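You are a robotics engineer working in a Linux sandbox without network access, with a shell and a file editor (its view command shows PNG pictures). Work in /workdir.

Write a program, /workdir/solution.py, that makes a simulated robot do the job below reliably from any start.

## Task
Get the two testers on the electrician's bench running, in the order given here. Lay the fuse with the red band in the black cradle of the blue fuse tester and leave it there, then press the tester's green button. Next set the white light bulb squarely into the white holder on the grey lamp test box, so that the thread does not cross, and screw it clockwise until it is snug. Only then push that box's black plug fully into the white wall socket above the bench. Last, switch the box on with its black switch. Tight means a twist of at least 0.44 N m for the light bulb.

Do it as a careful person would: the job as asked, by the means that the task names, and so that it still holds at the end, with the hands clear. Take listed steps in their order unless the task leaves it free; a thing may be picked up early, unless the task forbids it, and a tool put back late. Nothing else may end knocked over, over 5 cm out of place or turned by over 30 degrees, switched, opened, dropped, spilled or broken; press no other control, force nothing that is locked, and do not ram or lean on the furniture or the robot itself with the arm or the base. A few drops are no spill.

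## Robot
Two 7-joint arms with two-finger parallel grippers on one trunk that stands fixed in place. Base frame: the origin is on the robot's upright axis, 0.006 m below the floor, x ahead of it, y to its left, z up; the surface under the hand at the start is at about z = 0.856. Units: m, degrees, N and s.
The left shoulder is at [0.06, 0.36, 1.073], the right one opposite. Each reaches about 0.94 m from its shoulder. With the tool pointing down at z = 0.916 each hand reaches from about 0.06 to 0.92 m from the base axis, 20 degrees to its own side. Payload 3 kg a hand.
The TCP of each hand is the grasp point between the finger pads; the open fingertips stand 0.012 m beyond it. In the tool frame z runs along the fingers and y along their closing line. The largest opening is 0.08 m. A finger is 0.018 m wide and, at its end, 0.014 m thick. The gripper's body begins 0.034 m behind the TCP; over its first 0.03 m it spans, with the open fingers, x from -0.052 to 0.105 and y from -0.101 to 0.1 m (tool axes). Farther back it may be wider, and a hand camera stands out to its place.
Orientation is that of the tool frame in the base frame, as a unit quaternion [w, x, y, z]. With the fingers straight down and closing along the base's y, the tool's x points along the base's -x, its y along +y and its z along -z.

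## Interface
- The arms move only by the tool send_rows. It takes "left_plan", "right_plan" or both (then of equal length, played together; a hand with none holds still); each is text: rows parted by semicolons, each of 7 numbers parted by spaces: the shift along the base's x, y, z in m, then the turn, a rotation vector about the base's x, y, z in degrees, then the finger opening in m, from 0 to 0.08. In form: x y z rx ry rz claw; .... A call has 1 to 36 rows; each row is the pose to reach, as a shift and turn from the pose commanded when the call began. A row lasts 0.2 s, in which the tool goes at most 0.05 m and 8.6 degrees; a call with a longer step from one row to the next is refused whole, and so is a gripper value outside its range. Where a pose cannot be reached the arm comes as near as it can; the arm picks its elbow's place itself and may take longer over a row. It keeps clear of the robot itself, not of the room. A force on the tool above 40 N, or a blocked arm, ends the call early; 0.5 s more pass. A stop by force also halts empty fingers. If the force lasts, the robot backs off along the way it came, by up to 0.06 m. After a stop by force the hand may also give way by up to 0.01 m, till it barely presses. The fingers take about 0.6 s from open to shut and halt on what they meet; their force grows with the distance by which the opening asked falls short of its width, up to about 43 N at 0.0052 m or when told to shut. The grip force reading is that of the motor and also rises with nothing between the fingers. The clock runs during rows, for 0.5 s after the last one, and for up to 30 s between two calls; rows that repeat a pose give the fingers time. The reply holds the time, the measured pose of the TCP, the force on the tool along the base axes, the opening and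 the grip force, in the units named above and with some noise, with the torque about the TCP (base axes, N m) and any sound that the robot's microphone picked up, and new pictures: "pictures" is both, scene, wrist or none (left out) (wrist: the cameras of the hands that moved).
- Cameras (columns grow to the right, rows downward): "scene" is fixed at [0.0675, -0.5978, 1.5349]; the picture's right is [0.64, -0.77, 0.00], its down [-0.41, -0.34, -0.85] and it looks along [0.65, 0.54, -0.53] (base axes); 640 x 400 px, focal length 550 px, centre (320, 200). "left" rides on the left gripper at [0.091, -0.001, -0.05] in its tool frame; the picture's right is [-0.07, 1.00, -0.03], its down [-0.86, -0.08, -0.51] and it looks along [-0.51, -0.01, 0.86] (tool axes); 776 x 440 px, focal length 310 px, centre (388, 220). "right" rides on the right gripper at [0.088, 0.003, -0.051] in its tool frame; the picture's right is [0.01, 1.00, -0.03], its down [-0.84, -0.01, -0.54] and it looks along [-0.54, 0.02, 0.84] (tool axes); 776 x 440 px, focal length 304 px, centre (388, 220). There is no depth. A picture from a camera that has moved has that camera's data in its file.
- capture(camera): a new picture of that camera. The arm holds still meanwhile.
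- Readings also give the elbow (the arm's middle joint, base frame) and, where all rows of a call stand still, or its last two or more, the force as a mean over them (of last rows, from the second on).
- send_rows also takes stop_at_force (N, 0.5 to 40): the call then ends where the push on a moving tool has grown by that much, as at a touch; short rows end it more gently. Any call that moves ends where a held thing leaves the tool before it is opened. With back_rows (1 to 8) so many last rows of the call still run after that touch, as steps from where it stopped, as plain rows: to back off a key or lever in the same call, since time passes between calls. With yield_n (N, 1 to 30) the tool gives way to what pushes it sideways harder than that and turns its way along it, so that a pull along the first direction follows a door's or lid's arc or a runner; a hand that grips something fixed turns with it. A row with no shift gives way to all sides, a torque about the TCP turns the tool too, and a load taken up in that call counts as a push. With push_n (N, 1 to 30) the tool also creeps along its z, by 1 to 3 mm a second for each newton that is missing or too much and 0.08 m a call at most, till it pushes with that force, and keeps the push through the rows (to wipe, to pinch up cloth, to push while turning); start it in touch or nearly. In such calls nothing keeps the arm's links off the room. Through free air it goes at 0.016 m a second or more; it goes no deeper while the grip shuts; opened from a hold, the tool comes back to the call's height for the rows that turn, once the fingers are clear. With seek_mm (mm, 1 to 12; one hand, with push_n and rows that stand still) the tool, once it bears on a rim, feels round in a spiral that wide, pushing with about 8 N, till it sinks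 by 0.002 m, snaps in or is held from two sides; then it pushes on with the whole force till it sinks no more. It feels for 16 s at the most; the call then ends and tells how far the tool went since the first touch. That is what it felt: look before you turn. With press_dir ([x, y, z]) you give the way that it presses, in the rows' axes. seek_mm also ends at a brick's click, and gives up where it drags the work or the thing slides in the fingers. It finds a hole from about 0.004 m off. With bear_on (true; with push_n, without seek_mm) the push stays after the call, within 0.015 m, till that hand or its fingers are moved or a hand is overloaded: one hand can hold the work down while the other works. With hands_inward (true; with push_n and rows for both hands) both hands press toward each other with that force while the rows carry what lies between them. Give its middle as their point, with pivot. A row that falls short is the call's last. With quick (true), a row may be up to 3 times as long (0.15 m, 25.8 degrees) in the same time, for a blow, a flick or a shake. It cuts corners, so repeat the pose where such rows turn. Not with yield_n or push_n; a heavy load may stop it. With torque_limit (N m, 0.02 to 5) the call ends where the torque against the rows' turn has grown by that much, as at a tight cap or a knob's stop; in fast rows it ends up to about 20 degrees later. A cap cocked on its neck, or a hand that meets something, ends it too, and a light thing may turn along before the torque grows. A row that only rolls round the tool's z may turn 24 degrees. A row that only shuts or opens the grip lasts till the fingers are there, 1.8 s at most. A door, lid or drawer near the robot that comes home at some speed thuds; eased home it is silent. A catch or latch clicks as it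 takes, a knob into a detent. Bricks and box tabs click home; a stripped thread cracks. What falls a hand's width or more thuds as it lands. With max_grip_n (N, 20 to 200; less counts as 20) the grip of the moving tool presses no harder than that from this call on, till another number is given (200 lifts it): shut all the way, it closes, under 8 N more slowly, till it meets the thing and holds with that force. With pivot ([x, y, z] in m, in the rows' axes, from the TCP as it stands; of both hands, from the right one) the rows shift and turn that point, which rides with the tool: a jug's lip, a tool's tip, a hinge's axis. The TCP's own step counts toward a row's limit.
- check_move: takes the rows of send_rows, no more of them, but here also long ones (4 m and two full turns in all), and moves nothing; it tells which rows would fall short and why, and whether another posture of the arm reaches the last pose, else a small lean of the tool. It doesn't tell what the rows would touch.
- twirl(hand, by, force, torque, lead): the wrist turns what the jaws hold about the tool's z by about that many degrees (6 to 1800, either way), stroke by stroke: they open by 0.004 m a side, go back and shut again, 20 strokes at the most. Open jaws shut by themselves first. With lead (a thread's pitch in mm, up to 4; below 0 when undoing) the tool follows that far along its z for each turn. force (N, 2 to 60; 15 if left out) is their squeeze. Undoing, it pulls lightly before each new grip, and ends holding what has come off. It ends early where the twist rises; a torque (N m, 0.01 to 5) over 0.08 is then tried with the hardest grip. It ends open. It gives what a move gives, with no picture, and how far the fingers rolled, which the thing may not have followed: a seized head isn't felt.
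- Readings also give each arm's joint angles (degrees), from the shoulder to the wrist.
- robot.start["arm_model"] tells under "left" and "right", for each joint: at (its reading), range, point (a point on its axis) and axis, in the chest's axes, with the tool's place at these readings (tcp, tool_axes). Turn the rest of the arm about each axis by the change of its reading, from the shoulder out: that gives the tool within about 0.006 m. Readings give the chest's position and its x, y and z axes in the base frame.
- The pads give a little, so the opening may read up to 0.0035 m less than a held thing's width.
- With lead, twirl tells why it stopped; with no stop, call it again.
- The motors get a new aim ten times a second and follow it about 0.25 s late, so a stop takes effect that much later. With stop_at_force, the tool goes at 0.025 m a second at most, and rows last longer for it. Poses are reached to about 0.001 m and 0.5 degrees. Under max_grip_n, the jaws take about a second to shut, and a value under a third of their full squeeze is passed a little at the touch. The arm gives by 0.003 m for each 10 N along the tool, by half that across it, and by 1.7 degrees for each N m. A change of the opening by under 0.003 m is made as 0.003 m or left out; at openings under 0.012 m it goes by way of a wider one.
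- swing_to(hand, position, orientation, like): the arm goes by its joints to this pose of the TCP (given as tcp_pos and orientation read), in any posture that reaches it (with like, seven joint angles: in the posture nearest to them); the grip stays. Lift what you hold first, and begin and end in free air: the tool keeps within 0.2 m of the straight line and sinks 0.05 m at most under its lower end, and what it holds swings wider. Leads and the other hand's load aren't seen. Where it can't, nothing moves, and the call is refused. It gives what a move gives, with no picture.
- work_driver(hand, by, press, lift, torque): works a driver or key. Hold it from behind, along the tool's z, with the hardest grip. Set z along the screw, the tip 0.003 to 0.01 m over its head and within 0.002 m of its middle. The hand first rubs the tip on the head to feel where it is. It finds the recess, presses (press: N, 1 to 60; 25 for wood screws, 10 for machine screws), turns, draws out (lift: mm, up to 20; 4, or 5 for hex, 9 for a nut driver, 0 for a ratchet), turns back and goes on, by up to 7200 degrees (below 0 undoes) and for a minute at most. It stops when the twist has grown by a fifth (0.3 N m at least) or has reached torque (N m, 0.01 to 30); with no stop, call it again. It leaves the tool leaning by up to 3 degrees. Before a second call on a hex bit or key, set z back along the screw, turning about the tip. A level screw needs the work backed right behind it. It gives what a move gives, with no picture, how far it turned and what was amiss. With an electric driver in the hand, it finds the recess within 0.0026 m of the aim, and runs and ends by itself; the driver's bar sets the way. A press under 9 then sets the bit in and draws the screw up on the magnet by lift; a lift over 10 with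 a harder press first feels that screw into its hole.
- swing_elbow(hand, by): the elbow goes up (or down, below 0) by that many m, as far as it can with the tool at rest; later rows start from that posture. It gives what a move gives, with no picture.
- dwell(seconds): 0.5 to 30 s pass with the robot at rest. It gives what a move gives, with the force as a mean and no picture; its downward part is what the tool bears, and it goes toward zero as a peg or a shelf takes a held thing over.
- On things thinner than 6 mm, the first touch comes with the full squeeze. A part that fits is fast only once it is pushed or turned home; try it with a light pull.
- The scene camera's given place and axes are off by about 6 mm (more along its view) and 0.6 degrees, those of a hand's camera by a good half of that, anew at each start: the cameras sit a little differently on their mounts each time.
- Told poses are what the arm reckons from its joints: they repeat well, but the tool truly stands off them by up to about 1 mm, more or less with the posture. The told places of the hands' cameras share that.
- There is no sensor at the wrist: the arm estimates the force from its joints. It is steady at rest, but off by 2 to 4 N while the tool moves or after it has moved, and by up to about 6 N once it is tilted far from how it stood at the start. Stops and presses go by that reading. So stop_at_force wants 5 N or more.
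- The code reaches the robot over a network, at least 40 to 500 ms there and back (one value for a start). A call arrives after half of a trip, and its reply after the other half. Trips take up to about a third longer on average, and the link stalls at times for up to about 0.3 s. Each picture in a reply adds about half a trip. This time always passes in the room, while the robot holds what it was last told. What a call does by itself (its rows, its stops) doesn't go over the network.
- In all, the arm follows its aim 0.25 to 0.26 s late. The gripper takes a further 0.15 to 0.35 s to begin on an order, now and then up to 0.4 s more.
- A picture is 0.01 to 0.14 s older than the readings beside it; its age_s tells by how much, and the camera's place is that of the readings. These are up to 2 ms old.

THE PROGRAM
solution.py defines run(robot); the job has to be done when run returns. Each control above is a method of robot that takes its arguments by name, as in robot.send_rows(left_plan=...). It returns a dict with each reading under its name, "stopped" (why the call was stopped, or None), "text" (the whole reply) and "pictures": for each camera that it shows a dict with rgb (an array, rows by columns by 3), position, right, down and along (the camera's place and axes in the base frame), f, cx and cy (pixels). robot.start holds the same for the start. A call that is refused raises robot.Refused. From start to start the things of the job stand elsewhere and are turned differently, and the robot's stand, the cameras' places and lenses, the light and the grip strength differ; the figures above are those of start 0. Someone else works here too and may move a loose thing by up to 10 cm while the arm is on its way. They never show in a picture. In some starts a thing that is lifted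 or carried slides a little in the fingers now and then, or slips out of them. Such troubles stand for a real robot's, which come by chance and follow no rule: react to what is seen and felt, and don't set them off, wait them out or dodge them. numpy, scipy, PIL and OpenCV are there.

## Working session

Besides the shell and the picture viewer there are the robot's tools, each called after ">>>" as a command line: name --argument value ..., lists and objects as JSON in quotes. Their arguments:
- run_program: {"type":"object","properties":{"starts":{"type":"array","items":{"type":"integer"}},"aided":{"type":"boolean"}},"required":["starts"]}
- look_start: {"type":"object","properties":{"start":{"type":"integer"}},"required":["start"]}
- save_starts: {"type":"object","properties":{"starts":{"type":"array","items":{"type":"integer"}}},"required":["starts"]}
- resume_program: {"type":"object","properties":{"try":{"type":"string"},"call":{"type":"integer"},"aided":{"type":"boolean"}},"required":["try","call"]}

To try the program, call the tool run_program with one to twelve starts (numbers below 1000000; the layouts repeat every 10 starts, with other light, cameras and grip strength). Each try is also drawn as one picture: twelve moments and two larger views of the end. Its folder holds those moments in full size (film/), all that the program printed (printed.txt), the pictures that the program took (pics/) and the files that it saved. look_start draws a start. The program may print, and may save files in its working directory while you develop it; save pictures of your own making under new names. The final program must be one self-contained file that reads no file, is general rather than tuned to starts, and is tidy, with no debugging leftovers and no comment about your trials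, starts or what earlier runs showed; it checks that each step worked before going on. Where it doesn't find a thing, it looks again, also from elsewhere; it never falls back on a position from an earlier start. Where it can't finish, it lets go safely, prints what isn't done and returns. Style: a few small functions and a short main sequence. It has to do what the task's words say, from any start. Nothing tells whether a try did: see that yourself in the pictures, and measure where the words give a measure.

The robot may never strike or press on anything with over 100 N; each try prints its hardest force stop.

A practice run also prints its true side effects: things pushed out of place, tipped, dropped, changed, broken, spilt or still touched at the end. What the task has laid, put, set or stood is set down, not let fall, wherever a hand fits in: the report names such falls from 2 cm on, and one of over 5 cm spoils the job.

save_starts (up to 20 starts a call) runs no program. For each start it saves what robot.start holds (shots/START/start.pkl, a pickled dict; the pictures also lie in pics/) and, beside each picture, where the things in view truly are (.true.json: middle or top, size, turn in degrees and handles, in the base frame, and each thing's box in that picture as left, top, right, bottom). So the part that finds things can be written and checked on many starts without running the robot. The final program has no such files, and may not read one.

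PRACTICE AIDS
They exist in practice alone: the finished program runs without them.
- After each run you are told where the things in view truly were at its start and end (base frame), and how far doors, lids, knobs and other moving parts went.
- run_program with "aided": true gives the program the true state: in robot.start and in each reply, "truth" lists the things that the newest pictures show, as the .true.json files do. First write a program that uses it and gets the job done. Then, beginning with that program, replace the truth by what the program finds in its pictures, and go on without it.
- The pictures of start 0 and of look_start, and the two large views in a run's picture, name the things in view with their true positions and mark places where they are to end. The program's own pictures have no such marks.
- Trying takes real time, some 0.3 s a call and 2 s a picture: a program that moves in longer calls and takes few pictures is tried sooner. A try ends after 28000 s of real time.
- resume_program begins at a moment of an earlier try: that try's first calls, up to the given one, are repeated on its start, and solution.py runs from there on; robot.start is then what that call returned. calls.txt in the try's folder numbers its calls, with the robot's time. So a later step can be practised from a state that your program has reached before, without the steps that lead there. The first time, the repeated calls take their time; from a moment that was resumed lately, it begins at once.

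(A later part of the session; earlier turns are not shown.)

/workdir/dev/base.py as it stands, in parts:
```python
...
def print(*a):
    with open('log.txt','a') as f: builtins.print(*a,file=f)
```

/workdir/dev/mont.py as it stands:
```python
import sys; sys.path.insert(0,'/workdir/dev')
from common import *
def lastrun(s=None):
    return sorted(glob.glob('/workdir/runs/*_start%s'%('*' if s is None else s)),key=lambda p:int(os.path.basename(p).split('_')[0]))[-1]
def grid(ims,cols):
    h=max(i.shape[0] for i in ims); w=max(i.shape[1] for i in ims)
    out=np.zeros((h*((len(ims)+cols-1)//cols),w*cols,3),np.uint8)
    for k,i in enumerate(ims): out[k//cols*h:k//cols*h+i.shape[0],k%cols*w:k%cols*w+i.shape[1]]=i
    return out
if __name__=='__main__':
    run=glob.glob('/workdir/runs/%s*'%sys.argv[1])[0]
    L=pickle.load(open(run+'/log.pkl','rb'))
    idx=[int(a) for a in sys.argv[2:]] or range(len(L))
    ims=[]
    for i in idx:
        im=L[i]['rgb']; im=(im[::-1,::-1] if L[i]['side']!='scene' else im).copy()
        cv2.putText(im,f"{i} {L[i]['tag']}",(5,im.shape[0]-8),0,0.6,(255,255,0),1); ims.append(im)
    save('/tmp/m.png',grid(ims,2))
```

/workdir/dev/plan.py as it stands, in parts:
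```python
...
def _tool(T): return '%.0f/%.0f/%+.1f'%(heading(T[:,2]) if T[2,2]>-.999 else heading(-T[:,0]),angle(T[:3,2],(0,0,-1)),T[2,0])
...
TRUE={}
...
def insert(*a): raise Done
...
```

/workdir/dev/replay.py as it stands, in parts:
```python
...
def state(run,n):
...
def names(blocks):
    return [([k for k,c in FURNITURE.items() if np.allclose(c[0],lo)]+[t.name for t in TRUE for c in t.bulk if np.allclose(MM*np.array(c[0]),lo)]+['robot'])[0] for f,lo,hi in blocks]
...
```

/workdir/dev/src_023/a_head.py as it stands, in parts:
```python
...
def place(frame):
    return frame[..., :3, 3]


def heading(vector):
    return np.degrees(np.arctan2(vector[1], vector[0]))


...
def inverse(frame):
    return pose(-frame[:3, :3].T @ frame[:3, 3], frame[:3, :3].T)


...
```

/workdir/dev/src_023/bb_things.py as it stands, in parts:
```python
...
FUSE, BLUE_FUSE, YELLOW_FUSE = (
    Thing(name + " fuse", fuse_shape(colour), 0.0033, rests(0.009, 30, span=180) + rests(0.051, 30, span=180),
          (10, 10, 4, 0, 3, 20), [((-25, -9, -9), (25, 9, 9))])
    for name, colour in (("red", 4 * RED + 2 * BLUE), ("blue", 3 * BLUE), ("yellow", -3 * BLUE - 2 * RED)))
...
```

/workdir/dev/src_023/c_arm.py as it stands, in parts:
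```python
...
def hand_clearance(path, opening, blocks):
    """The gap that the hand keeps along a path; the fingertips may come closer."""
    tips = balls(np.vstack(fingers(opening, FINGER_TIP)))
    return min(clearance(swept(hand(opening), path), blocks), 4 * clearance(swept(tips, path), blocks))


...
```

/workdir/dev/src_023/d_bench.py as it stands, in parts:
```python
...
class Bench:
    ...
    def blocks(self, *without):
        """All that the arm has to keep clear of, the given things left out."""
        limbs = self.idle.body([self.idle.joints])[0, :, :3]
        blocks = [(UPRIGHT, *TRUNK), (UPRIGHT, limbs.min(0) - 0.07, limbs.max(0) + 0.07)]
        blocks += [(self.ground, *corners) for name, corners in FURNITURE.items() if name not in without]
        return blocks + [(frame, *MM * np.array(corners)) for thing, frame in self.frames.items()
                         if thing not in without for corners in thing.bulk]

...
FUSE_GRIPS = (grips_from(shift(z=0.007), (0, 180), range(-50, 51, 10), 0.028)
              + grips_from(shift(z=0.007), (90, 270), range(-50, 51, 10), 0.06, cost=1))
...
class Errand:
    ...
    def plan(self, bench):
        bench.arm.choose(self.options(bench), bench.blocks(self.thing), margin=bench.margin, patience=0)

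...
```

>>> run_program --starts '[2,3,4,5,9,0,8]' --aided true

```text
start 2: the program ran to its end; ended at 1170 s after 533 calls; force stops 0; side effects: none; picture: runs/023_start2/film.png
truly, at the start (base frame, m): red fuse middle [0.366, 0.012, 0.857], turned -167.0 degrees; fuse cradle top [0.525, 0.158, 0.89], turned -90.0 degrees; fuse test button middle [0.61, 0.112, 0.894], slid to -0.0 (shut 0.0, open 0.004); lamp test box middle [0.674, -0.438, 0.896], turned -178.0 degrees; lamp test box plug middle [0.743, -0.711, 0.87], turned -141.0 degrees; lamp test box socket middle [0.872, -0.539, 1.018], turned -96.0 degrees; lamp test switch middle [0.621, -0.357, 0.878], turned to -0.0 degrees (shut 0.0, open 50.0); bushes packet middle [0.806, -0.131, 1.238], turned -100.0 degrees; couplers drawer middle [0.833, -0.033, 1.241], slid to 0.0253 (shut 0.0, open 0.128); bushes drawer middle [0.823, -0.132, 1.241], slid to 0.025 (shut 0.0, open 0.128); pins drawer middle [0.823, -0.132, 1.371], slid to 0.0254 (shut 0.0, open 0.128); caps drawer middle [0.858, -0.035, 1.306], slid to -0.0 (shut 0.0, open 0.128); blanks drawer middle [0.858, -0.035, 1.371], slid to 0.0 (shut 0.0, open 0.128); spares drawer middle [0.848, -0.135, 1.306], slid to -0.0 (shut 0.0, open 0.128); tails drawer middle [0.869, 0.064, 1.306], slid to 0.0 (shut 0.0, open 0.128); buttons drawer middle [0.869, 0.064, 1.241], slid to 0.0 (shut 0.0, open 0.128)
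truly, at the end (base frame, m): red fuse middle [0.525, 0.159, 0.899], turned 90.0 degrees; fuse cradle top [0.525, 0.158, 0.89], turned -90.0 degrees; fuse test button middle [0.61, 0.112, 0.894], slid to -0.0 (shut 0.0, open 0.004); lamp test box middle [0.744, -0.478, 0.896], turned -44.0 degrees; lamp test box plug middle [0.697, -0.333, 0.87], turned 53.0 degrees; lamp test box socket middle [0.872, -0.539, 1.018], turned -96.0 degrees; lamp test switch middle [0.722, -0.572, 0.878], turned to -0.0 degrees (shut 0.0, open 50.0); double socket plate middle [0.39, -0.389, 0.862], turned -95.0 degrees; double socket plate middle [0.391, -0.388, 0.853], turned -98.0 degrees; double socket plate middle [0.492, -0.395, 0.862], turned -92.0 degrees; double socket plate middle [0.49, -0.393, 0.853], turned -95.0 degrees; single back box middle [0.393, -0.224, 0.866], turned -89.0 degrees; cable connector middle [0.393, -0.628, 0.858], turned -5.0 degrees
truly, parts that move: fuse test button slides from 0 (shut) to 4 (open) mm: -0 at the start, -0 to 2.6 on the way, -0 at the end; lamp test switch turns from 0 (shut) to 50 (open) degrees: -0 at the start, -0 to -0 on the way, -0 at the end; couplers drawer slides from 0 (shut) to 128 (open) mm: 25.3 at the start, 25.3 to 25.3 on the way, 25.3 at the end; bushes drawer slides from 0 (shut) to 128 (open) mm: 25 at the start, 25 to 25 on the way, 25 at the end; pins drawer slides from 0 (shut) to 128 (open) mm: 25.4 at the start, 25.4 to 25.4 on the way, 25.4 at the end; caps drawer slides from 0 (shut) to 128 (open) mm: -0 at the start, -0 to -0 on the way, -0 at the end; blanks drawer slides from 0 (shut) to 128 (open) mm: 0 at the start, 0 to 0 on the way, 0 at the end; spares drawer slides from 0 (shut) to 128 (open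) mm: -0 at the start, -0 to -0 on the way, -0 at the end
Not done, as the right hand finds no clear way: plug in, switch on

start 3: the program ran to its end; ended at 348 s after 151 calls; force stops 0; side effects: none; picture: runs/023_start3/film.png
truly, at the start (base frame, m): red fuse middle [0.545, -0.101, 0.864], turned -105.0 degrees; fuse cradle top [0.383, 0.004, 0.896], turned -95.0 degrees; fuse test button middle [0.464, -0.049, 0.9], slid to -0.0 (shut 0.0, open 0.004); lamp test box middle [0.656, -0.464, 0.902], turned -4.0 degrees; lamp test box plug middle [0.735, -0.589, 0.876], turned 113.0 degrees; lamp test box socket middle [0.774, -0.659, 1.025], turned -93.0 degrees; lamp test switch middle [0.7, -0.55, 0.884], turned to -0.0 degrees (shut 0.0, open 50.0); clips drawer middle [0.695, -0.454, 1.442], slid to 0.0253 (shut 0.0, open 0.128); glands drawer middle [0.701, -0.354, 1.442], slid to 0.0254 (shut 0.0, open 0.128); earths drawer middle [0.721, -0.455, 1.377], slid to 0.0 (shut 0.0, open 0.128); saddles drawer middle [0.721, -0.455, 1.312], slid to -0.0 (shut 0.0, open 0.128); studs drawer middle [0.726, -0.355, 1.377], slid to 0.0 (shut 0.0, open 0.128); crimps drawer middle [0.726, -0.355, 1.312], slid to 0.0 (shut 0.0, open 0.128); crimps packet middle [0.729, -0.355, 1.31], turned -93.0 degrees; markers drawer middle [0.721, -0.455, 1.247], slid to -0.0 (shut 0.0, open 0.128); pins drawer middle [0.707, -0.254, 1.377], slid to 0.0252 (shut 0.0, open 0.128)
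truly, at the end (base frame, m): red fuse middle [0.545, -0.101, 0.864], turned -105.0 degrees; fuse cradle top [0.383, 0.004, 0.896], turned -95.0 degrees; fuse test button middle [0.464, -0.049, 0.9], slid to -0.0 (shut 0.0, open 0.004); lamp test box middle [0.656, -0.464, 0.902], turned -4.0 degrees; lamp test box plug middle [0.735, -0.589, 0.876], turned 113.0 degrees; lamp test box socket middle [0.774, -0.659, 1.025], turned -93.0 degrees; lamp test switch middle [0.7, -0.55, 0.884], turned to -0.0 degrees (shut 0.0, open 50.0); markers drawer middle [0.721, -0.455, 1.247], slid to -0.0 (shut 0.0, open 0.128); saddles drawer middle [0.721, -0.455, 1.312], slid to -0.0 (shut 0.0, open 0.128); single back box middle [0.38, -0.367, 0.872], turned -88.0 degrees; lock rings drawer middle [0.726, -0.355, 1.247], slid to 0.0 (shut 0.0, open 0.128); single back box middle [0.288, -0.36, 0.872], turned -91.0 degrees; markers packet middle [0.734, -0.45, 1.245], turned -80.0 degrees; crimps drawer middle [0.726, -0.355, 1.312], slid to 0.0 (shut 0.0, open 0.128); crimps packet middle [0.729, -0.355, 1.31], turned -93.0 degrees; double socket plate middle [0.285, -0.529, 0.868], turned -92.0 degrees
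truly, parts that move: fuse test button slides from 0 (shut) to 4 (open) mm: -0 at the start, -0 to -0 on the way, -0 at the end; lamp test switch turns from 0 (shut) to 50 (open) degrees: -0 at the start, -0 to -0 on the way, -0 at the end; clips drawer slides from 0 (shut) to 128 (open) mm: 25.3 at the start, 25.3 to 25.3 on the way, 25.3 at the end; glands drawer slides from 0 (shut) to 128 (open) mm: 25.4 at the start, 25.4 to 25.4 on the way, 25.4 at the end; earths drawer slides from 0 (shut) to 128 (open) mm: 0 at the start, 0 to 0 on the way, 0 at the end; saddles drawer slides from 0 (shut) to 128 (open) mm: -0 at the start, -0 to -0 on the way, -0 at the end; studs drawer slides from 0 (shut) to 128 (open) mm: 0 at the start, 0 to 0 on the way, 0 at the end; crimps drawer slides from 0 (shut) to 128 (open) mm: 0 at the start, 0 to 0 on the way, 0 at the end
Not done, as the right hand finds no clear way: lay the fuse, press the button, make room at the box, fit the bulb, plug in, switch on

start 4: the program ran to its end; ended at 1038 s after 480 calls; force stops 0; side effects: none; picture: runs/023_start4/film.png
truly, at the start (base frame, m): red fuse middle [0.409, 0.076, 0.849], turned -133.0 degrees; fuse cradle top [0.48, 0.271, 0.882], turned -85.0 degrees; fuse test button middle [0.568, 0.233, 0.886], slid to -0.0 (shut 0.0, open 0.004); lamp test box middle [0.839, -0.032, 0.888], turned -136.0 degrees; lamp test box plug middle [0.922, -0.267, 0.86], turned 19.0 degrees; lamp test box socket middle [0.964, -0.326, 1.01], turned -85.0 degrees; lamp test switch middle [0.746, -0.007, 0.869], turned to -0.0 degrees (shut 0.0, open 50.0); saddles drawer middle [0.882, -0.133, 1.297], slid to -0.0 (shut 0.0, open 0.128); markers drawer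 middle [0.882, -0.133, 1.232], slid to -0.0 (shut 0.0, open 0.128); earths drawer middle [0.882, -0.133, 1.362], slid to 0.0 (shut 0.0, open 0.128); lock rings packet middle [0.863, -0.037, 1.23], turned -74.0 degrees; blanks drawer middle [0.83, 0.164, 1.362], slid to 0.0254 (shut 0.0, open 0.128); crimps drawer middle [0.873, -0.033, 1.297], slid to 0.0 (shut 0.0, open 0.128); tails drawer middle [0.822, 0.264, 1.297], slid to 0.0252 (shut 0.0, open 0.128); ferrules drawer middle [0.831, 0.164, 1.427], slid to 0.0251 (shut 0.0, open 0.128); lock rings drawer middle [0.873, -0.033, 1.232], slid to 0.0 (shut 0.0, open 0.128)
truly, at the end (base frame, m): red fuse middle [0.487, 0.273, 0.89], turned 98.0 degrees; fuse cradle top [0.48, 0.271, 0.882], turned -85.0 degrees; fuse test button middle [0.568, 0.233, 0.886], slid to -0.0 (shut 0.0, open 0.004); lamp test box middle [0.863, -0.11, 0.888], turned 177.0 degrees; lamp test box plug middle [0.951, -0.327, 1.01], turned -85.0 degrees; lamp test box socket middle [0.964, -0.326, 1.01], turned -85.0 degrees; lamp test switch middle [0.817, -0.025, 0.869], turned to -0.0 degrees (shut 0.0, open 50.0); voltage pen middle [0.474, 0.502, 0.849], turned -75.0 degrees; double socket plate middle [0.462, -0.269, 0.854], turned -84.0 degrees; cable connector middle [0.515, -0.5, 0.85], turned 5.0 degrees; cable connector middle [0.495, -0.546, 0.85], turned 104.0 degrees; double socket plate middle [0.463, -0.268, 0.845], turned -87.0 degrees
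truly, parts that move: fuse test button slides from 0 (shut) to 4 (open) mm: -0 at the start, -0 to 3.5 on the way, -0 at the end; lamp test switch turns from 0 (shut) to 50 (open) degrees: -0 at the start, -0 to -0 on the way, -0 at the end; saddles drawer slides from 0 (shut) to 128 (open) mm: -0 at the start, -0 to -0 on the way, -0 at the end; markers drawer slides from 0 (shut) to 128 (open) mm: -0 at the start, -0 to -0 on the way, -0 at the end; earths drawer slides from 0 (shut) to 128 (open) mm: 0 at the start, 0 to 0 on the way, 0 at the end; blanks drawer slides from 0 (shut) to 128 (open) mm: 25.4 at the start, 25.4 to 25.4 on the way, 25.4 at the end; crimps drawer slides from 0 (shut) to 128 (open) mm: 0 at the start, 0 to 0 on the way, 0 at the end; tails drawer slides from 0 (shut) to 128 (open) mm: 25.2 at the start, 25.2 to 25.2 on the way, 25.2 at the end
Not done, as the right hand finds no clear way: switch on

start 5: the program ran to its end; ended at 480 s after 291 calls; force stops 0; side effects: none; picture: runs/023_start5/film.png
truly, at the start (base frame, m): red fuse middle [0.367, 0.266, 0.851], turned 153.0 degrees; fuse cradle top [0.466, 0.235, 0.884], turned -95.0 degrees; fuse test button middle [0.547, 0.183, 0.888], slid to -0.0 (shut 0.0, open 0.004); lamp test box middle [0.649, -0.277, 0.89], turned -48.0 degrees; lamp test box plug middle [0.598, -0.545, 0.864], turned 48.0 degrees; lamp test box socket middle [0.835, -0.441, 1.012], turned -94.0 degrees; lamp test switch middle [0.621, -0.369, 0.871], turned to -0.0 degrees (shut 0.0, open 50.0); ties drawer middle [0.773, -0.036, 1.429], slid to 0.0252 (shut 0.0, open 0.128); spares drawer middle [0.798, -0.038, 1.299], slid to -0.0 (shut 0.0, open 0.128); ferrules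 drawer middle [0.78, 0.064, 1.429], slid to 0.0252 (shut 0.0, open 0.128); saddles drawer middle [0.759, -0.235, 1.299], slid to 0.0252 (shut 0.0, open 0.128); pins drawer middle [0.798, -0.038, 1.364], slid to 0.0 (shut 0.0, open 0.128); caps drawer middle [0.805, 0.062, 1.299], slid to -0.0 (shut 0.0, open 0.128); blanks drawer middle [0.805, 0.062, 1.364], slid to 0.0 (shut 0.0, open 0.128); bushes drawer middle [0.798, -0.038, 1.234], slid to 0.0 (shut 0.0, open 0.128); couplers drawer middle [0.805, 0.062, 1.234], slid to -0.0 (shut 0.0, open 0.128)
truly, at the end (base frame, m): red fuse middle [0.468, 0.234, 0.892], turned 83.0 degrees; fuse cradle top [0.467, 0.235, 0.884], turned -95.0 degrees; fuse test button middle [0.548, 0.183, 0.888], slid to -0.0 (shut 0.0, open 0.004); lamp test box middle [0.647, -0.276, 0.89], turned -48.0 degrees; lamp test box plug middle [0.821, -0.44, 1.012], turned -95.0 degrees; lamp test box socket middle [0.835, -0.441, 1.012], turned -94.0 degrees; lamp test switch middle [0.62, -0.368, 0.883], turned to 50.0 degrees (shut 0.0, open 50.0); double socket plate middle [0.348, -0.306, 0.856], turned -93.0 degrees; cable connector middle [0.363, -0.542, 0.852], turned -4.0 degrees; double socket plate middle [0.349, -0.305, 0.847], turned -96.0 degrees; double socket plate middle [0.446, -0.323, 0.856], turned -93.0 degrees; cable connector middle [0.403, -0.548, 0.852], turned -63.0 degrees; light bulb middle [0.62, -0.246, 0.968], turned 93.0 degrees; voltage pen middle [0.481, 0.453, 0.851], turned -84.0 degrees; connectors bin middle [0.4, -0.591, 0.877], turned -94.0 degrees; double socket plate middle [0.445, -0.321, 0.847], turned -96.0 degrees
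truly, parts that move: fuse test button slides from 0 (shut) to 4 (open) mm: -0 at the start, -0 to 2.5 on the way, -0 at the end; lamp test switch turns from 0 (shut) to 50 (open) degrees: -0 at the start, -0 to 50 on the way, 50 at the end; ties drawer slides from 0 (shut) to 128 (open) mm: 25.2 at the start, 25.2 to 25.2 on the way, 25.2 at the end; spares drawer slides from 0 (shut) to 128 (open) mm: -0 at the start, -0 to -0 on the way, -0 at the end; ferrules drawer slides from 0 (shut) to 128 (open) mm: 25.2 at the start, 25.2 to 25.2 on the way, 25.2 at the end; saddles drawer slides from 0 (shut) to 128 (open) mm: 25.2 at the start, 25.2 to 25.2 on the way, 25.2 at the end; pins drawer slides from 0 (shut) to 128 (open) mm: 0 at the start, 0 to 0 on the way, 0 at the end; caps drawer slides from 0 (shut) to 128 (open) mm: -0 at the start, -0 to -0 on the way, -0 at the end

start 9: the program ran to its end; ended at 334 s after 160 calls; force stops 0; side effects: none; picture: runs/023_start9/film.png
truly, at the start (base frame, m): red fuse middle [0.49, 0.092, 0.859], turned -26.0 degrees; fuse cradle top [0.342, 0.275, 0.892], turned -83.0 degrees; fuse test button middle [0.432, 0.241, 0.896], slid to -0.0 (shut 0.0, open 0.004); lamp test box middle [0.623, -0.19, 0.898], turned -80.0 degrees; lamp test box plug middle [0.803, -0.444, 0.872], turned 161.0 degrees; lamp test box socket middle [0.847, -0.318, 1.02], turned -84.0 degrees; lamp test switch middle [0.551, -0.253, 0.88], turned to -0.0 degrees (shut 0.0, open 50.0); caps drawer middle [0.702, 0.169, 1.308], slid to 0.0255 (shut 0.0, open 0.128); bushes packet middle [0.696, 0.068, 1.24], turned -88.0 degrees; couplers drawer middle [0.702, 0.169, 1.243], slid to 0.0252 (shut 0.0, open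 0.128); blanks drawer middle [0.727, 0.172, 1.373], slid to 0.0 (shut 0.0, open 0.128); bushes drawer middle [0.713, 0.07, 1.243], slid to 0.0251 (shut 0.0, open 0.128); pins drawer middle [0.738, 0.073, 1.373], slid to 0.0 (shut 0.0, open 0.128); spares drawer middle [0.738, 0.073, 1.308], slid to -0.0 (shut 0.0, open 0.128); couplers packet middle [0.724, 0.172, 1.24], turned -80.0 degrees; buttons drawer middle [0.691, 0.269, 1.243], slid to 0.025 (shut 0.0, open 0.128)
truly, at the end (base frame, m): red fuse middle [0.489, 0.091, 0.859], turned -26.0 degrees; fuse cradle top [0.342, 0.275, 0.892], turned -83.0 degrees; fuse test button middle [0.432, 0.241, 0.896], slid to -0.0 (shut 0.0, open 0.004); lamp test box middle [0.623, -0.19, 0.898], turned -80.0 degrees; lamp test box plug middle [0.803, -0.444, 0.872], turned 161.0 degrees; lamp test box socket middle [0.847, -0.318, 1.02], turned -84.0 degrees; lamp test switch middle [0.551, -0.253, 0.88], turned to -0.0 degrees (shut 0.0, open 50.0); labels packet middle [0.663, 0.366, 1.24], turned -88.0 degrees; labels drawer middle [0.68, 0.368, 1.243], slid to 0.025 (shut 0.0, open 0.128); lugs drawer middle [0.68, 0.368, 1.373], slid to 0.0252 (shut 0.0, open 0.128); links drawer middle [0.705, 0.371, 1.308], slid to -0.0 (shut 0.0, open 0.128); buttons drawer middle [0.691, 0.269, 1.243], slid to 0.025 (shut 0.0, open 0.128); buttons packet middle [0.694, 0.269, 1.24], turned -84.0 degrees; cable connector middle [0.402, -0.502, 0.86], turned 6.0 degrees; fuse tester middle [0.381, 0.28, 0.876], turned -83.0 degrees; tails drawer middle [0.716, 0.271, 1.308], slid to 0.0 (shut 0.0, open 0.128)
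truly, parts that move: fuse test button slides from 0 (shut) to 4 (open) mm: -0 at the start, -0 to -0 on the way, -0 at the end; lamp test switch turns from 0 (shut) to 50 (open) degrees: -0 at the start, -0 to -0 on the way, -0 at the end; caps drawer slides from 0 (shut) to 128 (open) mm: 25.5 at the start, 25.5 to 25.5 on the way, 25.5 at the end; couplers drawer slides from 0 (shut) to 128 (open) mm: 25.2 at the start, 25.2 to 25.2 on the way, 25.2 at the end; blanks drawer slides from 0 (shut) to 128 (open) mm: 0 at the start, 0 to 0 on the way, 0 at the end; bushes drawer slides from 0 (shut) to 128 (open) mm: 25.1 at the start, 25.1 to 25.1 on the way, 25.1 at the end; pins drawer slides from 0 (shut) to 128 (open) mm: 0 at the start, 0 to 0 on the way, 0 at the end; spares drawer slides from 0 (shut) to 128 (open) mm: -0 at the start, -0 to -0 on the way, -0 at the end
Not done, as the right hand finds no clear way: lay the fuse, press the button, make room at the box, fit the bulb, plug in, switch on

start 0: the program ran to its end; ended at 556 s after 314 calls; force stops 1, the hardest at 42 N; side effects: none; picture: runs/023_start0/film.png
truly, at the start (base frame, m): red fuse middle [0.609, 0.108, 0.865], turned 1.0 degrees; fuse cradle top [0.451, 0.264, 0.898], turned -84.0 degrees; fuse test button middle [0.54, 0.228, 0.902], slid to -0.0 (shut 0.0, open 0.004); lamp test box middle [0.749, -0.134, 0.904], turned 7.0 degrees; lamp test box plug middle [0.777, -0.368, 0.878], turned 152.0 degrees; lamp test box socket middle [0.96, -0.334, 1.026], turned -83.0 degrees; lamp test switch middle [0.808, -0.21, 0.885], turned to -0.0 degrees (shut 0.0, open 50.0); caps drawer middle [0.811, 0.152, 1.313], slid to 0.0251 (shut 0.0, open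 0.128); buttons drawer middle [0.798, 0.251, 1.248], slid to 0.0253 (shut 0.0, open 0.128); couplers drawer middle [0.835, 0.155, 1.248], slid to 0.0 (shut 0.0, open 0.128); spares drawer middle [0.848, 0.056, 1.313], slid to -0.0 (shut 0.0, open 0.128); bushes drawer middle [0.848, 0.056, 1.248], slid to 0.0 (shut 0.0, open 0.128); tails drawer middle [0.823, 0.254, 1.313], slid to 0.0 (shut 0.0, open 0.128); markers drawer middle [0.872, -0.143, 1.248], slid to -0.0 (shut 0.0, open 0.128); lock rings drawer middle [0.86, -0.044, 1.248], slid to 0.0 (shut 0.0, open 0.128); labels drawer middle [0.811, 0.353, 1.248], slid to -0.0 (shut 0.0, open 0.128)
truly, at the end (base frame, m): red fuse middle [0.452, 0.268, 0.906], turned -84.0 degrees; fuse cradle top [0.451, 0.264, 0.898], turned -84.0 degrees; fuse test button middle [0.54, 0.228, 0.902], slid to -0.0 (shut 0.0, open 0.004); lamp test box middle [0.747, -0.134, 0.904], turned 6.0 degrees; lamp test box plug middle [0.947, -0.335, 1.026], turned -83.0 degrees; lamp test box socket middle [0.96, -0.334, 1.026], turned -83.0 degrees; lamp test switch middle [0.806, -0.21, 0.897], turned to 50.0 degrees (shut 0.0, open 50.0); voltage pen middle [0.443, 0.477, 0.865], turned -73.0 degrees; double socket plate middle [0.457, -0.293, 0.87], turned -82.0 degrees; double socket plate middle [0.458, -0.292, 0.861], turned -85.0 degrees; fuse tester middle [0.491, 0.268, 0.882], turned -84.0 degrees; cable connector middle [0.517, -0.523, 0.866], turned 7.0 degrees; cable connector middle [0.499, -0.569, 0.866], turned 106.0 degrees
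truly, parts that move: fuse test button slides from 0 (shut) to 4 (open) mm: -0 at the start, -0 to 3.3 on the way, -0 at the end; lamp test switch turns from 0 (shut) to 50 (open) degrees: -0 at the start, -0 to 50 on the way, 50 at the end; caps drawer slides from 0 (shut) to 128 (open) mm: 25.1 at the start, 25.1 to 25.1 on the way, 25.1 at the end; buttons drawer slides from 0 (shut) to 128 (open) mm: 25.3 at the start, 25.3 to 25.3 on the way, 25.3 at the end; couplers drawer slides from 0 (shut) to 128 (open) mm: 0 at the start, 0 to 0 on the way, 0 at the end; spares drawer slides from 0 (shut) to 128 (open) mm: -0 at the start, -0 to -0 on the way, -0 at the end; bushes drawer slides from 0 (shut) to 128 (open) mm: 0 at the start, 0 to 0 on the way, 0 at the end; tails drawer slides from 0 (shut) to 128 (open) mm: 0 at the start, 0 to 0 on the way, 0 at the end

start 8: the program crashed; ended at 1592 s after 846 calls; force stops 0; side effects: none; picture: runs/023_start8/film.png
truly, at the start (base frame, m): red fuse middle [0.394, 0.106, 0.864], turned -7.0 degrees; fuse cradle top [0.51, 0.194, 0.897], turned -90.0 degrees; fuse test button middle [0.595, 0.148, 0.901], slid to -0.0 (shut 0.0, open 0.004); lamp test box middle [0.782, -0.413, 0.903], turned 8.0 degrees; lamp test box plug middle [0.891, -0.282, 0.877], turned 113.0 degrees; lamp test box socket middle [0.922, -0.467, 1.025], turned -92.0 degrees; pins drawer middle [0.846, -0.064, 1.377], slid to 0.0253 (shut 0.0, open 0.128); couplers drawer middle [0.85, 0.036, 1.247], slid to 0.0251 (shut 0.0, open 0.128)
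truly, at the end (base frame, m): red fuse middle [0.508, 0.196, 0.906], turned -90.0 degrees; fuse cradle top [0.51, 0.197, 0.897], turned -91.0 degrees; fuse test button middle [0.594, 0.15, 0.901], slid to -0.0 (shut 0.0, open 0.004); lamp test box middle [0.767, -0.415, 0.903], turned 27.0 degrees; single back box middle [0.507, -0.055, 0.873], turned -85.0 degrees; single back box middle [0.428, -0.092, 0.873], turned -87.0 degrees; yellow fuse middle [0.497, 0.007, 0.864], turned -138.0 degrees; single back box middle [0.505, -0.141, 0.873], turned -52.0 degrees; single back box middle [0.429, -0.182, 0.873], turned -86.0 degrees; blue fuse middle [0.628, 0.018, 0.864], turned -123.0 degrees; double socket plate middle [0.62, -0.202, 0.867], turned -9.0 degrees; double socket plate middle [0.569, -0.244, 0.86], turned -50.0 degrees; fuse tester middle [0.55, 0.196, 0.881], turned -91.0 degrees; double socket plate middle [0.428, -0.349, 0.869], turned -93.0 degrees; double socket plate middle [0.43, -0.348, 0.86], turned -96.0 degrees; junction box middle [0.813, 0.044, 0.869], turned -96.0 degrees
truly, parts that move: fuse test button slides from 0 (shut) to 4 (open) mm: -0 at the start, -0 to 2.7 on the way, -0 at the end; pins drawer slides from 0 (shut) to 128 (open) mm: 25.3 at the start, 25.3 to 25.3 on the way, 25.3 at the end; couplers drawer slides from 0 (shut) to 128 (open) mm: 25.1 at the start, 25.1 to 25.1 on the way, 25.1 at the end; lamp test switch turns from 0 (shut) to 50 (open) degrees: -0 at the start, -0 to -0 on the way, -0 at the end; markers drawer slides from 0 (shut) to 128 (open) mm: 25.4 at the start, 25.4 to 25.4 on the way, 25.4 at the end; lock rings drawer slides from 0 (shut) to 128 (open) mm: 25.3 at the start, 25.3 to 25.3 on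 the way, 25.3 at the end; saddles drawer slides from 0 (shut) to 128 (open) mm: -0 at the start, -0 to -0 on the way, -0 at the end; crimps drawer slides from 0 (shut) to 128 (open) mm: 0 at the start, 0 to 0 on the way, 0 at the end
Traceback (most recent call last):
  File "solution.py", line 1320, in run
    try: _run2(robot)
         ~~~~~^^^^^^^
  File "solution.py", line 1252, in run
    try: _run(SPY)
         ~~~~^^^^^
  File "solution.py", line 1210, in run
    trouble = persist(step, bench)
  File "solution.py", line 1198, in persist
    return step(bench)
  File "solution.py", line 1277, in g
    r=f(*a,**k)
  File "solution.py", line 1154, in plug_in
    if proud() == np.inf:
       ~~~~~^^
  File "solution.py", line 1151, in proud
    plug = inverse(bench.frames[SOCKET] @ PLUGGED) @ bench.locate(PLUG, 25, 3)
                                                     ~~~~~~~~~~~~^^^^^^^^^^^^^
  File "solution.py", line 765, in locate
    self.notice([thing, *beside], self.look_at(middle, 0.2, pitch, count, thing), middle, 0.057)
    ~~~~~~~~~~~^^^^^^^^^^^^^^^^^^^^^^^^^^^^^^^^^^^^^^^^^^^^^^^^^^^^^^^^^^^^^^^^^^^^^^^^^^^^^^^^^
  File "solution.py", line 747, in notice
    match = thing.fit(views, [*known, *thing.guesses(views, self.ground, low, high)])
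  File "solution.py", line 1277, in g
    r=f(*a,**k)
  File "solution.py", line 277, in fit
    matches.append(self.shape.fit(frame, views, self.slack, 1.5 * self.grain * scale))
                   ~~~~~~~~~~~~~~^^^^^^^^^^^^^^^^^^^^^^^^^^^^^^^^^^^^^^^^^^^^^^^^^^^^
  File "solution.py", line 1277, in g
    r=f(*a,**k)
  File "solution.py", line 229, in fit
    np.concatenate, zip(*(self.edges(frame, view, reach) for view in views)))
                    ~~~^^^^^^^^^^^^^^^^^^^^^^^^^^^^^^^^^^^^^^^^^^^^^^^^^^^^^
  File "solution.py", line 229, in <genexpr>
    np.concatenate, zip(*(self.edges(frame, view, reach) for view in views)))
                          ~~~~~~~~~~^^^^^^^^^^^^^^^^^^^^
  File "solution.py", line 215, in edges
    profiles = np.sum(view.sample(pixels) * samples[:, None, 12:15], 2)
                      ~~~~~~~~~~~^^^^^^^^
  File "solution.py", line 141, in sample
    return cv2.remap(self.tints, np.float32(pixels), None, cv2.INTER_LINEAR, borderValue=(np.nan,) * 3)
           ~~~~~~~~~^^^^^^^^^^^^^^^^^^^^^^^^^^^^^^^^^^^^^^^^^^^^^^^^^^^^^^^^^^^^^^^^^^^^^^^^^^^^^^^^^^^
cv2.error: OpenCV(4.12.0) /io/opencv/modules/imgproc/src/imgwarp.cpp:1703: error: (-215:Assertion failed) !_map1.empty() in function 'remap'
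```

```bash
cd /workdir && dev/lg 023_start3 | head -50; dev/lg 023_start9 | head -40
```

```text
=== 023_start3
## find_the_bench call 0 cpu 1
# calib left sup 0.66 ev 33 [-7. 1.7 -0.1]
# calib right sup 0.66 ev 33 [1.5 0.9 1.9]
#0 [8] fit wall socket sup 0.75 ev 78 err [10.6 -4.1 -6.2] yaw -4 tilt 0.0 (true -93 90)
#1 [14] fit box sup 0.82 ev 282 err [-1.2 -1.3 -0.] yaw -4 tilt 0.0 (true -4 0)
#2 [14] fit bulb sup 0.45 ev 25 err [-44.3 173.8 -3.2] yaw -10 tilt 24.2 (true -3 0)
#3 [14] fit plug sup 0.80 ev 136 err [-1.9 -1.8 -0.3] yaw 112 tilt 13.4 (true 113 14)
#4 [32] fit wall socket sup 0.66 ev 164 err [-0.6 0.3 -1.] yaw -5 tilt 0.0 (true -93 90)
## lay_the_fuse call 32 cpu 10
#5 [48] fit fuse tester sup 0.72 ev 192 err [0.3 0.3 -3.6] yaw -5 tilt 0.0 (true -95 None)
#6 [54] fit fuse tester sup 0.53 ev 79 err [1.2 1.8 -0.4] yaw -5 tilt 0.0 (true -95 None)
#7 [60] fit red fuse sup 0.00 ev 0 err [-342.9 -231.2 -1.] yaw -5 tilt 0.0 (true -105 0)
#8 [67] fit red fuse sup 0.53 ev 61 err [-2.4 -1.5 -5.4] yaw -103 tilt 3.7 (true -105 0)
#9 [75] fit red fuse sup 0.63 ev 95 err [0.5 0.8 -2.2] yaw -104 tilt 4.2 (true -105 0)
#10 [75] fit blue fuse sup 0.71 ev 64 err [-1.7 0.7 -1.4] yaw -61 tilt 1.0 (true -61 0)
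#11 [75] fit yellow fuse sup 0.29 ev -1 err [38.3 -100.3 41.3] yaw 73 tilt 0.1 (true -88 0)
#! FAILED the right hand finds no clear way
## lay_the_fuse call 79 cpu 40
#12 [86] fit fuse tester sup 0.52 ev 71 err [1. 2.1 0.4] yaw -5 tilt 0.0 (true -95 None)
#13 [92] fit red fuse sup 0.60 ev 85 err [0.5 0.6 -1.9] yaw 75 tilt 2.4 (true -105 0)
#14 [92] fit blue fuse sup 0.73 ev 68 err [-2.5 0.3 -2.8] yaw 119 tilt 0.2 (true -61 0)
#15 [92] fit yellow fuse sup 0.04 ev -10 err [34.9 -12.5 -1.1] yaw -16 tilt 0.2 (true -88 0)
#! FAILED the right hand finds no clear way
## lay_the_fuse call 95 cpu 64
#16 [102] fit fuse tester sup 0.60 ev 108 err [0.2 2.3 -0.1] yaw -5 tilt 0.0 (true -95 None)
#17 [108] fit red fuse sup 0.61 ev 88 err [0.5 0.5 -2.3] yaw -105 tilt 2.0 (true -105 0)
#18 [108] fit blue fuse sup 0.74 ev 69 err [-2.6 0. -3.] yaw 119 tilt 0.5 (true -61 0)
#19 [108] fit yellow fuse sup 0.07 ev -10 err [38.5 -9.3 -1.2] yaw -68 tilt 0.2 (true -88 0)
#! FAILED the right hand finds no clear way
## lay_the_fuse call 111 cpu 90
#20 [118] fit fuse tester sup 0.59 ev 102 err [0.6 2.1 -0.4] yaw -5 tilt 0.0 (true -95 None)
#21 [124] fit red fuse sup 0.60 ev 86 err [0.3 0.4 -1.5] yaw -105 tilt 2.1 (true -105 0)
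#22 [124] fit blue fuse sup 0.73 ev 68 err [-2.4 0.2 -2.3] yaw 119 tilt 0.6 (true -61 0)
#23 [124] fit yellow fuse sup 0.11 ev -5 err [47.6 18.9 -0.9] yaw 50 tilt 0.1 (true -88 0)
# chose of 1152 cost 0.4 28/24/-0.4 -> 50/0/-0.0 gap 23 open 0.080
#! FAILED the bulb is no longer where it was
#24 [131] confirm bulb sup 0.07 ev -50 err [-42.3 174.9 -2.] yaw -10 tilt 24.3 (true -3 0)
## lay_the_fuse call 131 cpu 96
#25 [139] fit fuse tester sup 0.60 ev 106 err [0.5 2.2 -0.2] yaw -5 tilt 0.0 (true -95 None)
#26 [146] fit red fuse sup 0.68 ev 111 err [0.1 0.6 -2.2] yaw 76 tilt 1.1 (true -105 0)
#27 [146] fit blue fuse sup 0.72 ev 63 err [-1.5 0.6 -0.6] yaw -61 tilt 1.7 (true -61 0)
#28 [146] fit yellow fuse sup 0.00 ev 0 err [36.8 -96.8 41.] yaw 85 tilt 0.0 (true -88 0)
#! FAILED the right hand finds no clear way
cpu 122 pictures 39
=== 023_start9
## find_the_bench call 0 cpu 1
# calib left sup 0.69 ev 36 [-3.6 2.6 1.1]
# calib right sup 0.71 ev 38 [1.2 0.7 -1.7]
#0 [8] fit wall socket sup 0.78 ev 111 err [1.8 -1.3 -1.2] yaw 7 tilt 0.0 (true -84 90)
#1 [15] fit box sup 0.84 ev 295 err [0.3 1.1 -0.2] yaw -81 tilt 0.0 (true -80 0)
#2 [15] fit bulb sup 0.53 ev 49 err [1. 7.8 -3.1] yaw 97 tilt 2.8 (true 3 0)
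#3 [15] fit plug sup 0.83 ev 81 err [1.5 -1.4 -3.4] yaw 163 tilt 1.6 (true 161 0)
#4 [32] fit wall socket sup 0.71 ev 189 err [-0.1 1. 0.7] yaw 6 tilt 0.0 (true -84 90)
## lay_the_fuse call 32 cpu 9
#5 [41] fit fuse tester sup 0.57 ev 156 err [-0.4 -0.2 -2.7] yaw 8 tilt 0.0 (true -83 None)
#6 [48] fit fuse tester sup 0.51 ev 107 err [0.7 0.9 -1.8] yaw 8 tilt 0.0 (true -83 None)
#7 [54] fit red fuse sup 0.61 ev 88 err [-2.6 -1.3 -2.8] yaw 153 tilt 1.2 (true -26 0)
#8 [61] fit red fuse sup 0.73 ev 121 err [-1.3 -0.8 -1.1] yaw 154 tilt 0.5 (true -26 0)
#9 [61] fit blue fuse sup 0.68 ev 111 err [-0.9 -0.1 -1.] yaw 78 tilt 0.5 (true -102 0)
#10 [61] fit yellow fuse sup 0.66 ev 100 err [-1.7 -0.9 -0.9] yaw 66 tilt 0.6 (true -114 0)
# chose of 4 cost 0.6 -24/10/-0.2 -> -82/10/-0.2 gap 3 open 0.028
#11 [68] confirm red fuse sup 0.71 ev 58 err [-1.4 -0.8 -0.6] yaw 154 tilt 0.4 (true -26 0)
#12 [72] held red fuse sup 0.50 ev 12 err [-0.9 -0.3 -0.5] yaw 154 tilt 0.5 (true -26 0)
# slide [-0.3 -0.2 -0.5] [0. -0.1 0.] w 0.0155
# chose of 4 cost 0.3 -82/10/-0.2 -> -82/10/-0.2 gap 8 open 0.026
77 swing_to REFUSED it found no way there; nothing moved {'hand': 'left', 'position': [0.36041495278897306, 0.2513180902666152, 0.9356413949630791], '
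#13 [83] held red fuse sup 0.48 ev 11 err [-0.2 -0.7 -0.8] yaw 154 tilt 0.6 (true -26 1)
# slide [-0.2 -0. -0.3] [-0. -0.1 -0.] w 0.0155
# chose of 4 cost 0.1 -23/10/-0.2 -> -24/9/-0.2 gap 3 open 0.026
## set_down call 86 cpu 18
!87 l t 132.0 [0.4883, 0.0912, 0.8654] F [-1.3, -0.6, 1.2] M [0.02, -0.33, 0.12] w 0.0155 {'force': 6} 
## lay_the_fuse call 89 cpu 18
#14 [98] fit fuse tester sup 0.50 ev 102 err [0.7 1.1 -1.9] yaw 8 tilt 0.0 (true -83 None)
#15 [105] fit red fuse sup 0.72 ev 119 err [-0.4 -0.4 -1.4] yaw 154 tilt 0.2 (true -26 0)
#16 [105] fit blue fuse sup 0.68 ev 112 err [-0.8 -0.2 -1.3] yaw 77 tilt 0.4 (true -102 0)
#17 [105] fit yellow fuse sup 0.65 ev 93 err [-1.6 -1.2 -1.2] yaw 66 tilt 0.6 (true -114 0)
#! FAILED the right hand finds no clear way
## lay_the_fuse call 107 cpu 44
#18 [114] fit fuse tester sup 0.49 ev 88 err [0.3 1.3 -1.3] yaw 8 tilt 0.0 (true -83 None)
#19 [122] fit red fuse sup 0.74 ev 124 err [-0.7 -0.2 -1.2] yaw 154 tilt 0.5 (true -26 0)
#20 [122] fit blue fuse sup 0.71 ev 123 err [-0.9 -0.1 -1.1] yaw 78 tilt 0.1 (true -102 0)
#21 [122] fit yellow fuse sup 0.68 ev 104 err [-1.8 -1. -1.] yaw 66 tilt 0.6 (true -114 0)
#! FAILED the right hand finds no clear way
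## lay_the_fuse call 124 cpu 70
```

```bash
cd /workdir && cat dev/fits.py dev/pics.py | head -60; python3 dev/fits.py 023_start3 2 9
```

```text
import sys; sys.path.insert(0,'/workdir/dev')
from vis import *
d=sorted(glob.glob('/workdir/runs/%s*'%sys.argv[1]))[0]; L=logof(d); F=pickle.load(open(d+'/fits.pkl','rb'))
TH={t.name:t for t in globals().values() if isinstance(t,Thing)}; ims=[]
for i in map(int,sys.argv[2:]):
    kind,n,fr,V=F[i]
    for k,c in V:
        v=View(L[k],c); v.rgb=L[k]['rgb']; ims.append(overlay(v,TH[n].shape,fr,380,1.6,0.7,f'#{i} p{k} {kind} {n}'))
save('/tmp/m.png',grid(ims,min(4,len(ims))))
"""python3 dev/pics.py RUN pic.. (fN = first picture of fit N) -> /tmp/m.png, upright, small"""
import sys; sys.path.insert(0,'/workdir/dev')
from mont import *
ims=[]
for a in sys.argv[1:]:
    if 'start' in a: d=glob.glob('/workdir/runs/%s*'%a)[0]; L=pickle.load(open(d+'/log.pkl','rb')); F=pickle.load(open(d+'/fits.pkl','rb')); continue
    for k in ([k for k,c in F[int(a[1:])][3]] if a[0]=='f' else [int(a)]):
        im=L[k]['rgb']; im=cv2.resize(im[::-1,::-1] if L[k]['down'][2]>0 or (abs(L[k]['down'][2])<.3 and L[k]['down'][0]>0) else im,(466,264),interpolation=cv2.INTER_AREA)
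        cv2.putText(im,f"{a} p{k} {L[k]['tag']}",(5,255),0,0.5,(255,255,0),1); ims.append(im)
save('/tmp/m.png',grid(ims,min(3,len(ims))))
```

View /tmp/m.png

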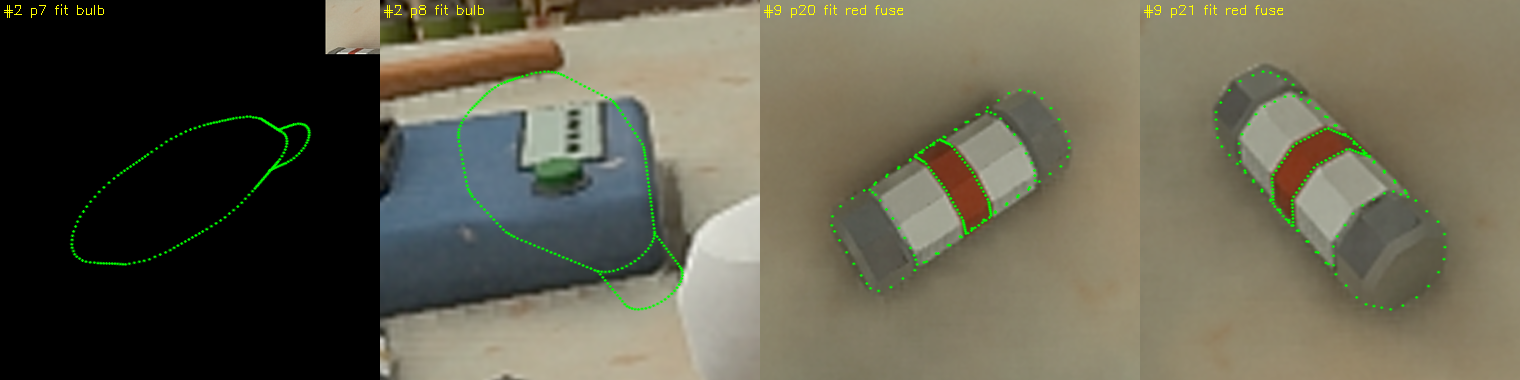

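```bash
cd /workdir && grep -E "^.?(7[0-9]) " runs/023_start9/log.txt | cut -c1-420; cat > /tmp/t4.py <<'E'
import sys; sys.path.insert(0,'/workdir/dev')
from replay import *
b,F=state('023_start9',10)
for kind,name,fr,V in F[9:11]: b.frames[BLUE_FUSE if 'blue' in name else YELLOW_FUSE]=fr
TRUE.update(b.frames); b.arm,b.idle=b.idle,b.arm
for t,f in b.frames.items(): print(t.name,place(inverse(b.ground)@f).round(3),round(heading((inverse(b.ground)@f)[:,0])))
bl=b.blocks(FUSE); N=names(bl)
for g in FUSE_GRIPS:
    c=[hand_clearance(b.frames[FUSE]@g.poses,g.opening,[x]) for x in bl]
    if min(c)>-.01: print(plan._tool(b.frames[FUSE]@g.poses[1]),g.opening,sorted((round(1000*x),n) for x,n in zip(c,N))[:3])
E
python3 /tmp/t4.py; python3 dev/pics.py 023_start9 f7 f8
```

```text
.70 send_rows l t 115.3 [0.4884, 0.091, 0.8654] F [0.3, -0.3, 1.2] M [0.06, -0.06, 0.21] w 0.0155 q [-48, 53, 78, 136, -79, 51, 57]    
.71 send_rows l t 116.5 [0.4881, 0.0909, 0.877] F [0.4, 1.0, 1.3] M [-0.11, -0.06, -0.1] w 0.0155 q [-50, 52, 80, 136, -77, 52, 56]    
.72 picture 21
.73 swing_to l t 117.8 [0.4881, 0.091, 0.9065] F [-0.3, -0.3, 0.8] M [-0.02, -0.14, -0.06] w 0.0155 q [-52, 48, 84, 136, -71, 52, 53] dq 2.8   
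.74 swing_to l t 118.9 [0.4698, 0.1134, 0.9358] F [-0.1, -3.0, 2.4] M [0.36, -0.26, 0.02] w 0.0155 q [-62, 49, 92, 142, -68, 54, 44] dq 3.1   
.75 swing_to l t 120.1 [0.4336, 0.1599, 0.9357] F [-3.0, -2.7, -0.8] M [0.35, -0.57, 0.08] w 0.0155 q [-76, 56, 98, 151, -70, 56, 27] dq 1.6   
.76 swing_to l t 121.3 [0.3974, 0.2059, 0.9359] F [-1.3, -0.7, 0.3] M [0.05, -0.38, 0.05] w 0.0155 q [-90, 62, 103, 159, -70, 59, 8] dq 1.7   
77 swing_to REFUSED it found no way there; nothing moved {'hand': 'left', 'position': [0.36041495278897306, 0.2513180902666152, 0.9356413949630791], 'orientation': [0.06823649312643734, 0.605514412063664, 0.7911960830706953, -0.05200803709610809], 'like': [-103.51786749823012, 72.039431903862, 105.30860759597603, 166.39677770896841, -68.78673348077947, 66.4535118978861, -12.588938089232117]}
.78 swing_to l t 122.2 [0.3975, 0.2065, 0.9357] F [-0.5, -0.5, -0.7] M [-0.02, -0.32, 0.07] w 0.0155 q [-90, 62, 103, 159, -70, 59, 8] dq 0.1   
.79 swing_to l t 123.5 [0.4341, 0.1595, 0.936] F [0.5, 0.0, 0.8] M [-0.23, 0.0, 0.02] w 0.0155 q [-77, 54, 99, 151, -69, 54, 26] dq 1.7   
wall socket [0.   0.   0.17] 0
lamp test box [-0.2    0.192  0.095] -87
bulb [-0.266  0.378  0.077] 91
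plug [-0.045 -0.123  0.027] 157
fuse tester [-0.339  0.6    0.047] 2
red fuse [-0.3    0.445  0.007] 148
blue fuse [-0.335  0.511  0.007] 71
yellow fuse [-0.389  0.453  0.007] 60
-26/50/+0.8 0.028 [(-9, 'back boxes'), (-5, 'fuse tester'), (-2, 'bench')]
-26/40/+0.6 0.028 [(-3, 'back boxes'), (-3, 'bench'), (-1, 'red fuse')]
-25/30/+0.5 0.028 [(-3, 'bench'), (0, 'bulb'), (3, 'back boxes')]
152/10/+0.2 0.028 [(-10, 'bulb'), (3, 'bench'), (16, 'back boxes')]
-26/1/+0.0 0.028 [(-3, 'bulb'), (8, 'bench'), (14, 'back boxes')]
-24/10/-0.2 0.028 [(3, 'bench'), (4, 'bulb'), (12, 'back boxes')]
-25/20/-0.3 0.028 [(-1, 'bench'), (8, 'back boxes'), (9, 'bulb')]
-25/30/-0.5 0.028 [(-3, 'bench'), (3, 'back boxes'), (11, 'red fuse')]
-118/10/-0.2 0.06 [(-7, 'bulb'), (2, 'bench'), (16, 'red fuse')]
-117/20/-0.3 0.06 [(-1, 'bench'), (-1, 'bulb'), (14, 'red fuse')]
-117/30/-0.5 0.06 [(-4, 'bench'), (7, 'bulb'), (11, 'red fuse')]
-116/50/+0.8 0.06 [(-3, 'bench'), (3, 'red fuse'), (6, 'junction boxes')]
-116/40/+0.6 0.06 [(-4, 'bench'), (7, 'red fuse'), (14, 'bulb')]
-117/30/+0.5 0.06 [(-4, 'bench'), (7, 'bulb'), (11, 'red fuse')]
-117/20/+0.3 0.06 [(-1, 'bench'), (-1, 'bulb'), (14, 'red fuse')]
-118/10/+0.2 0.06 [(-7, 'bulb'), (2, 'bench'), (16, 'red fuse')]
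```

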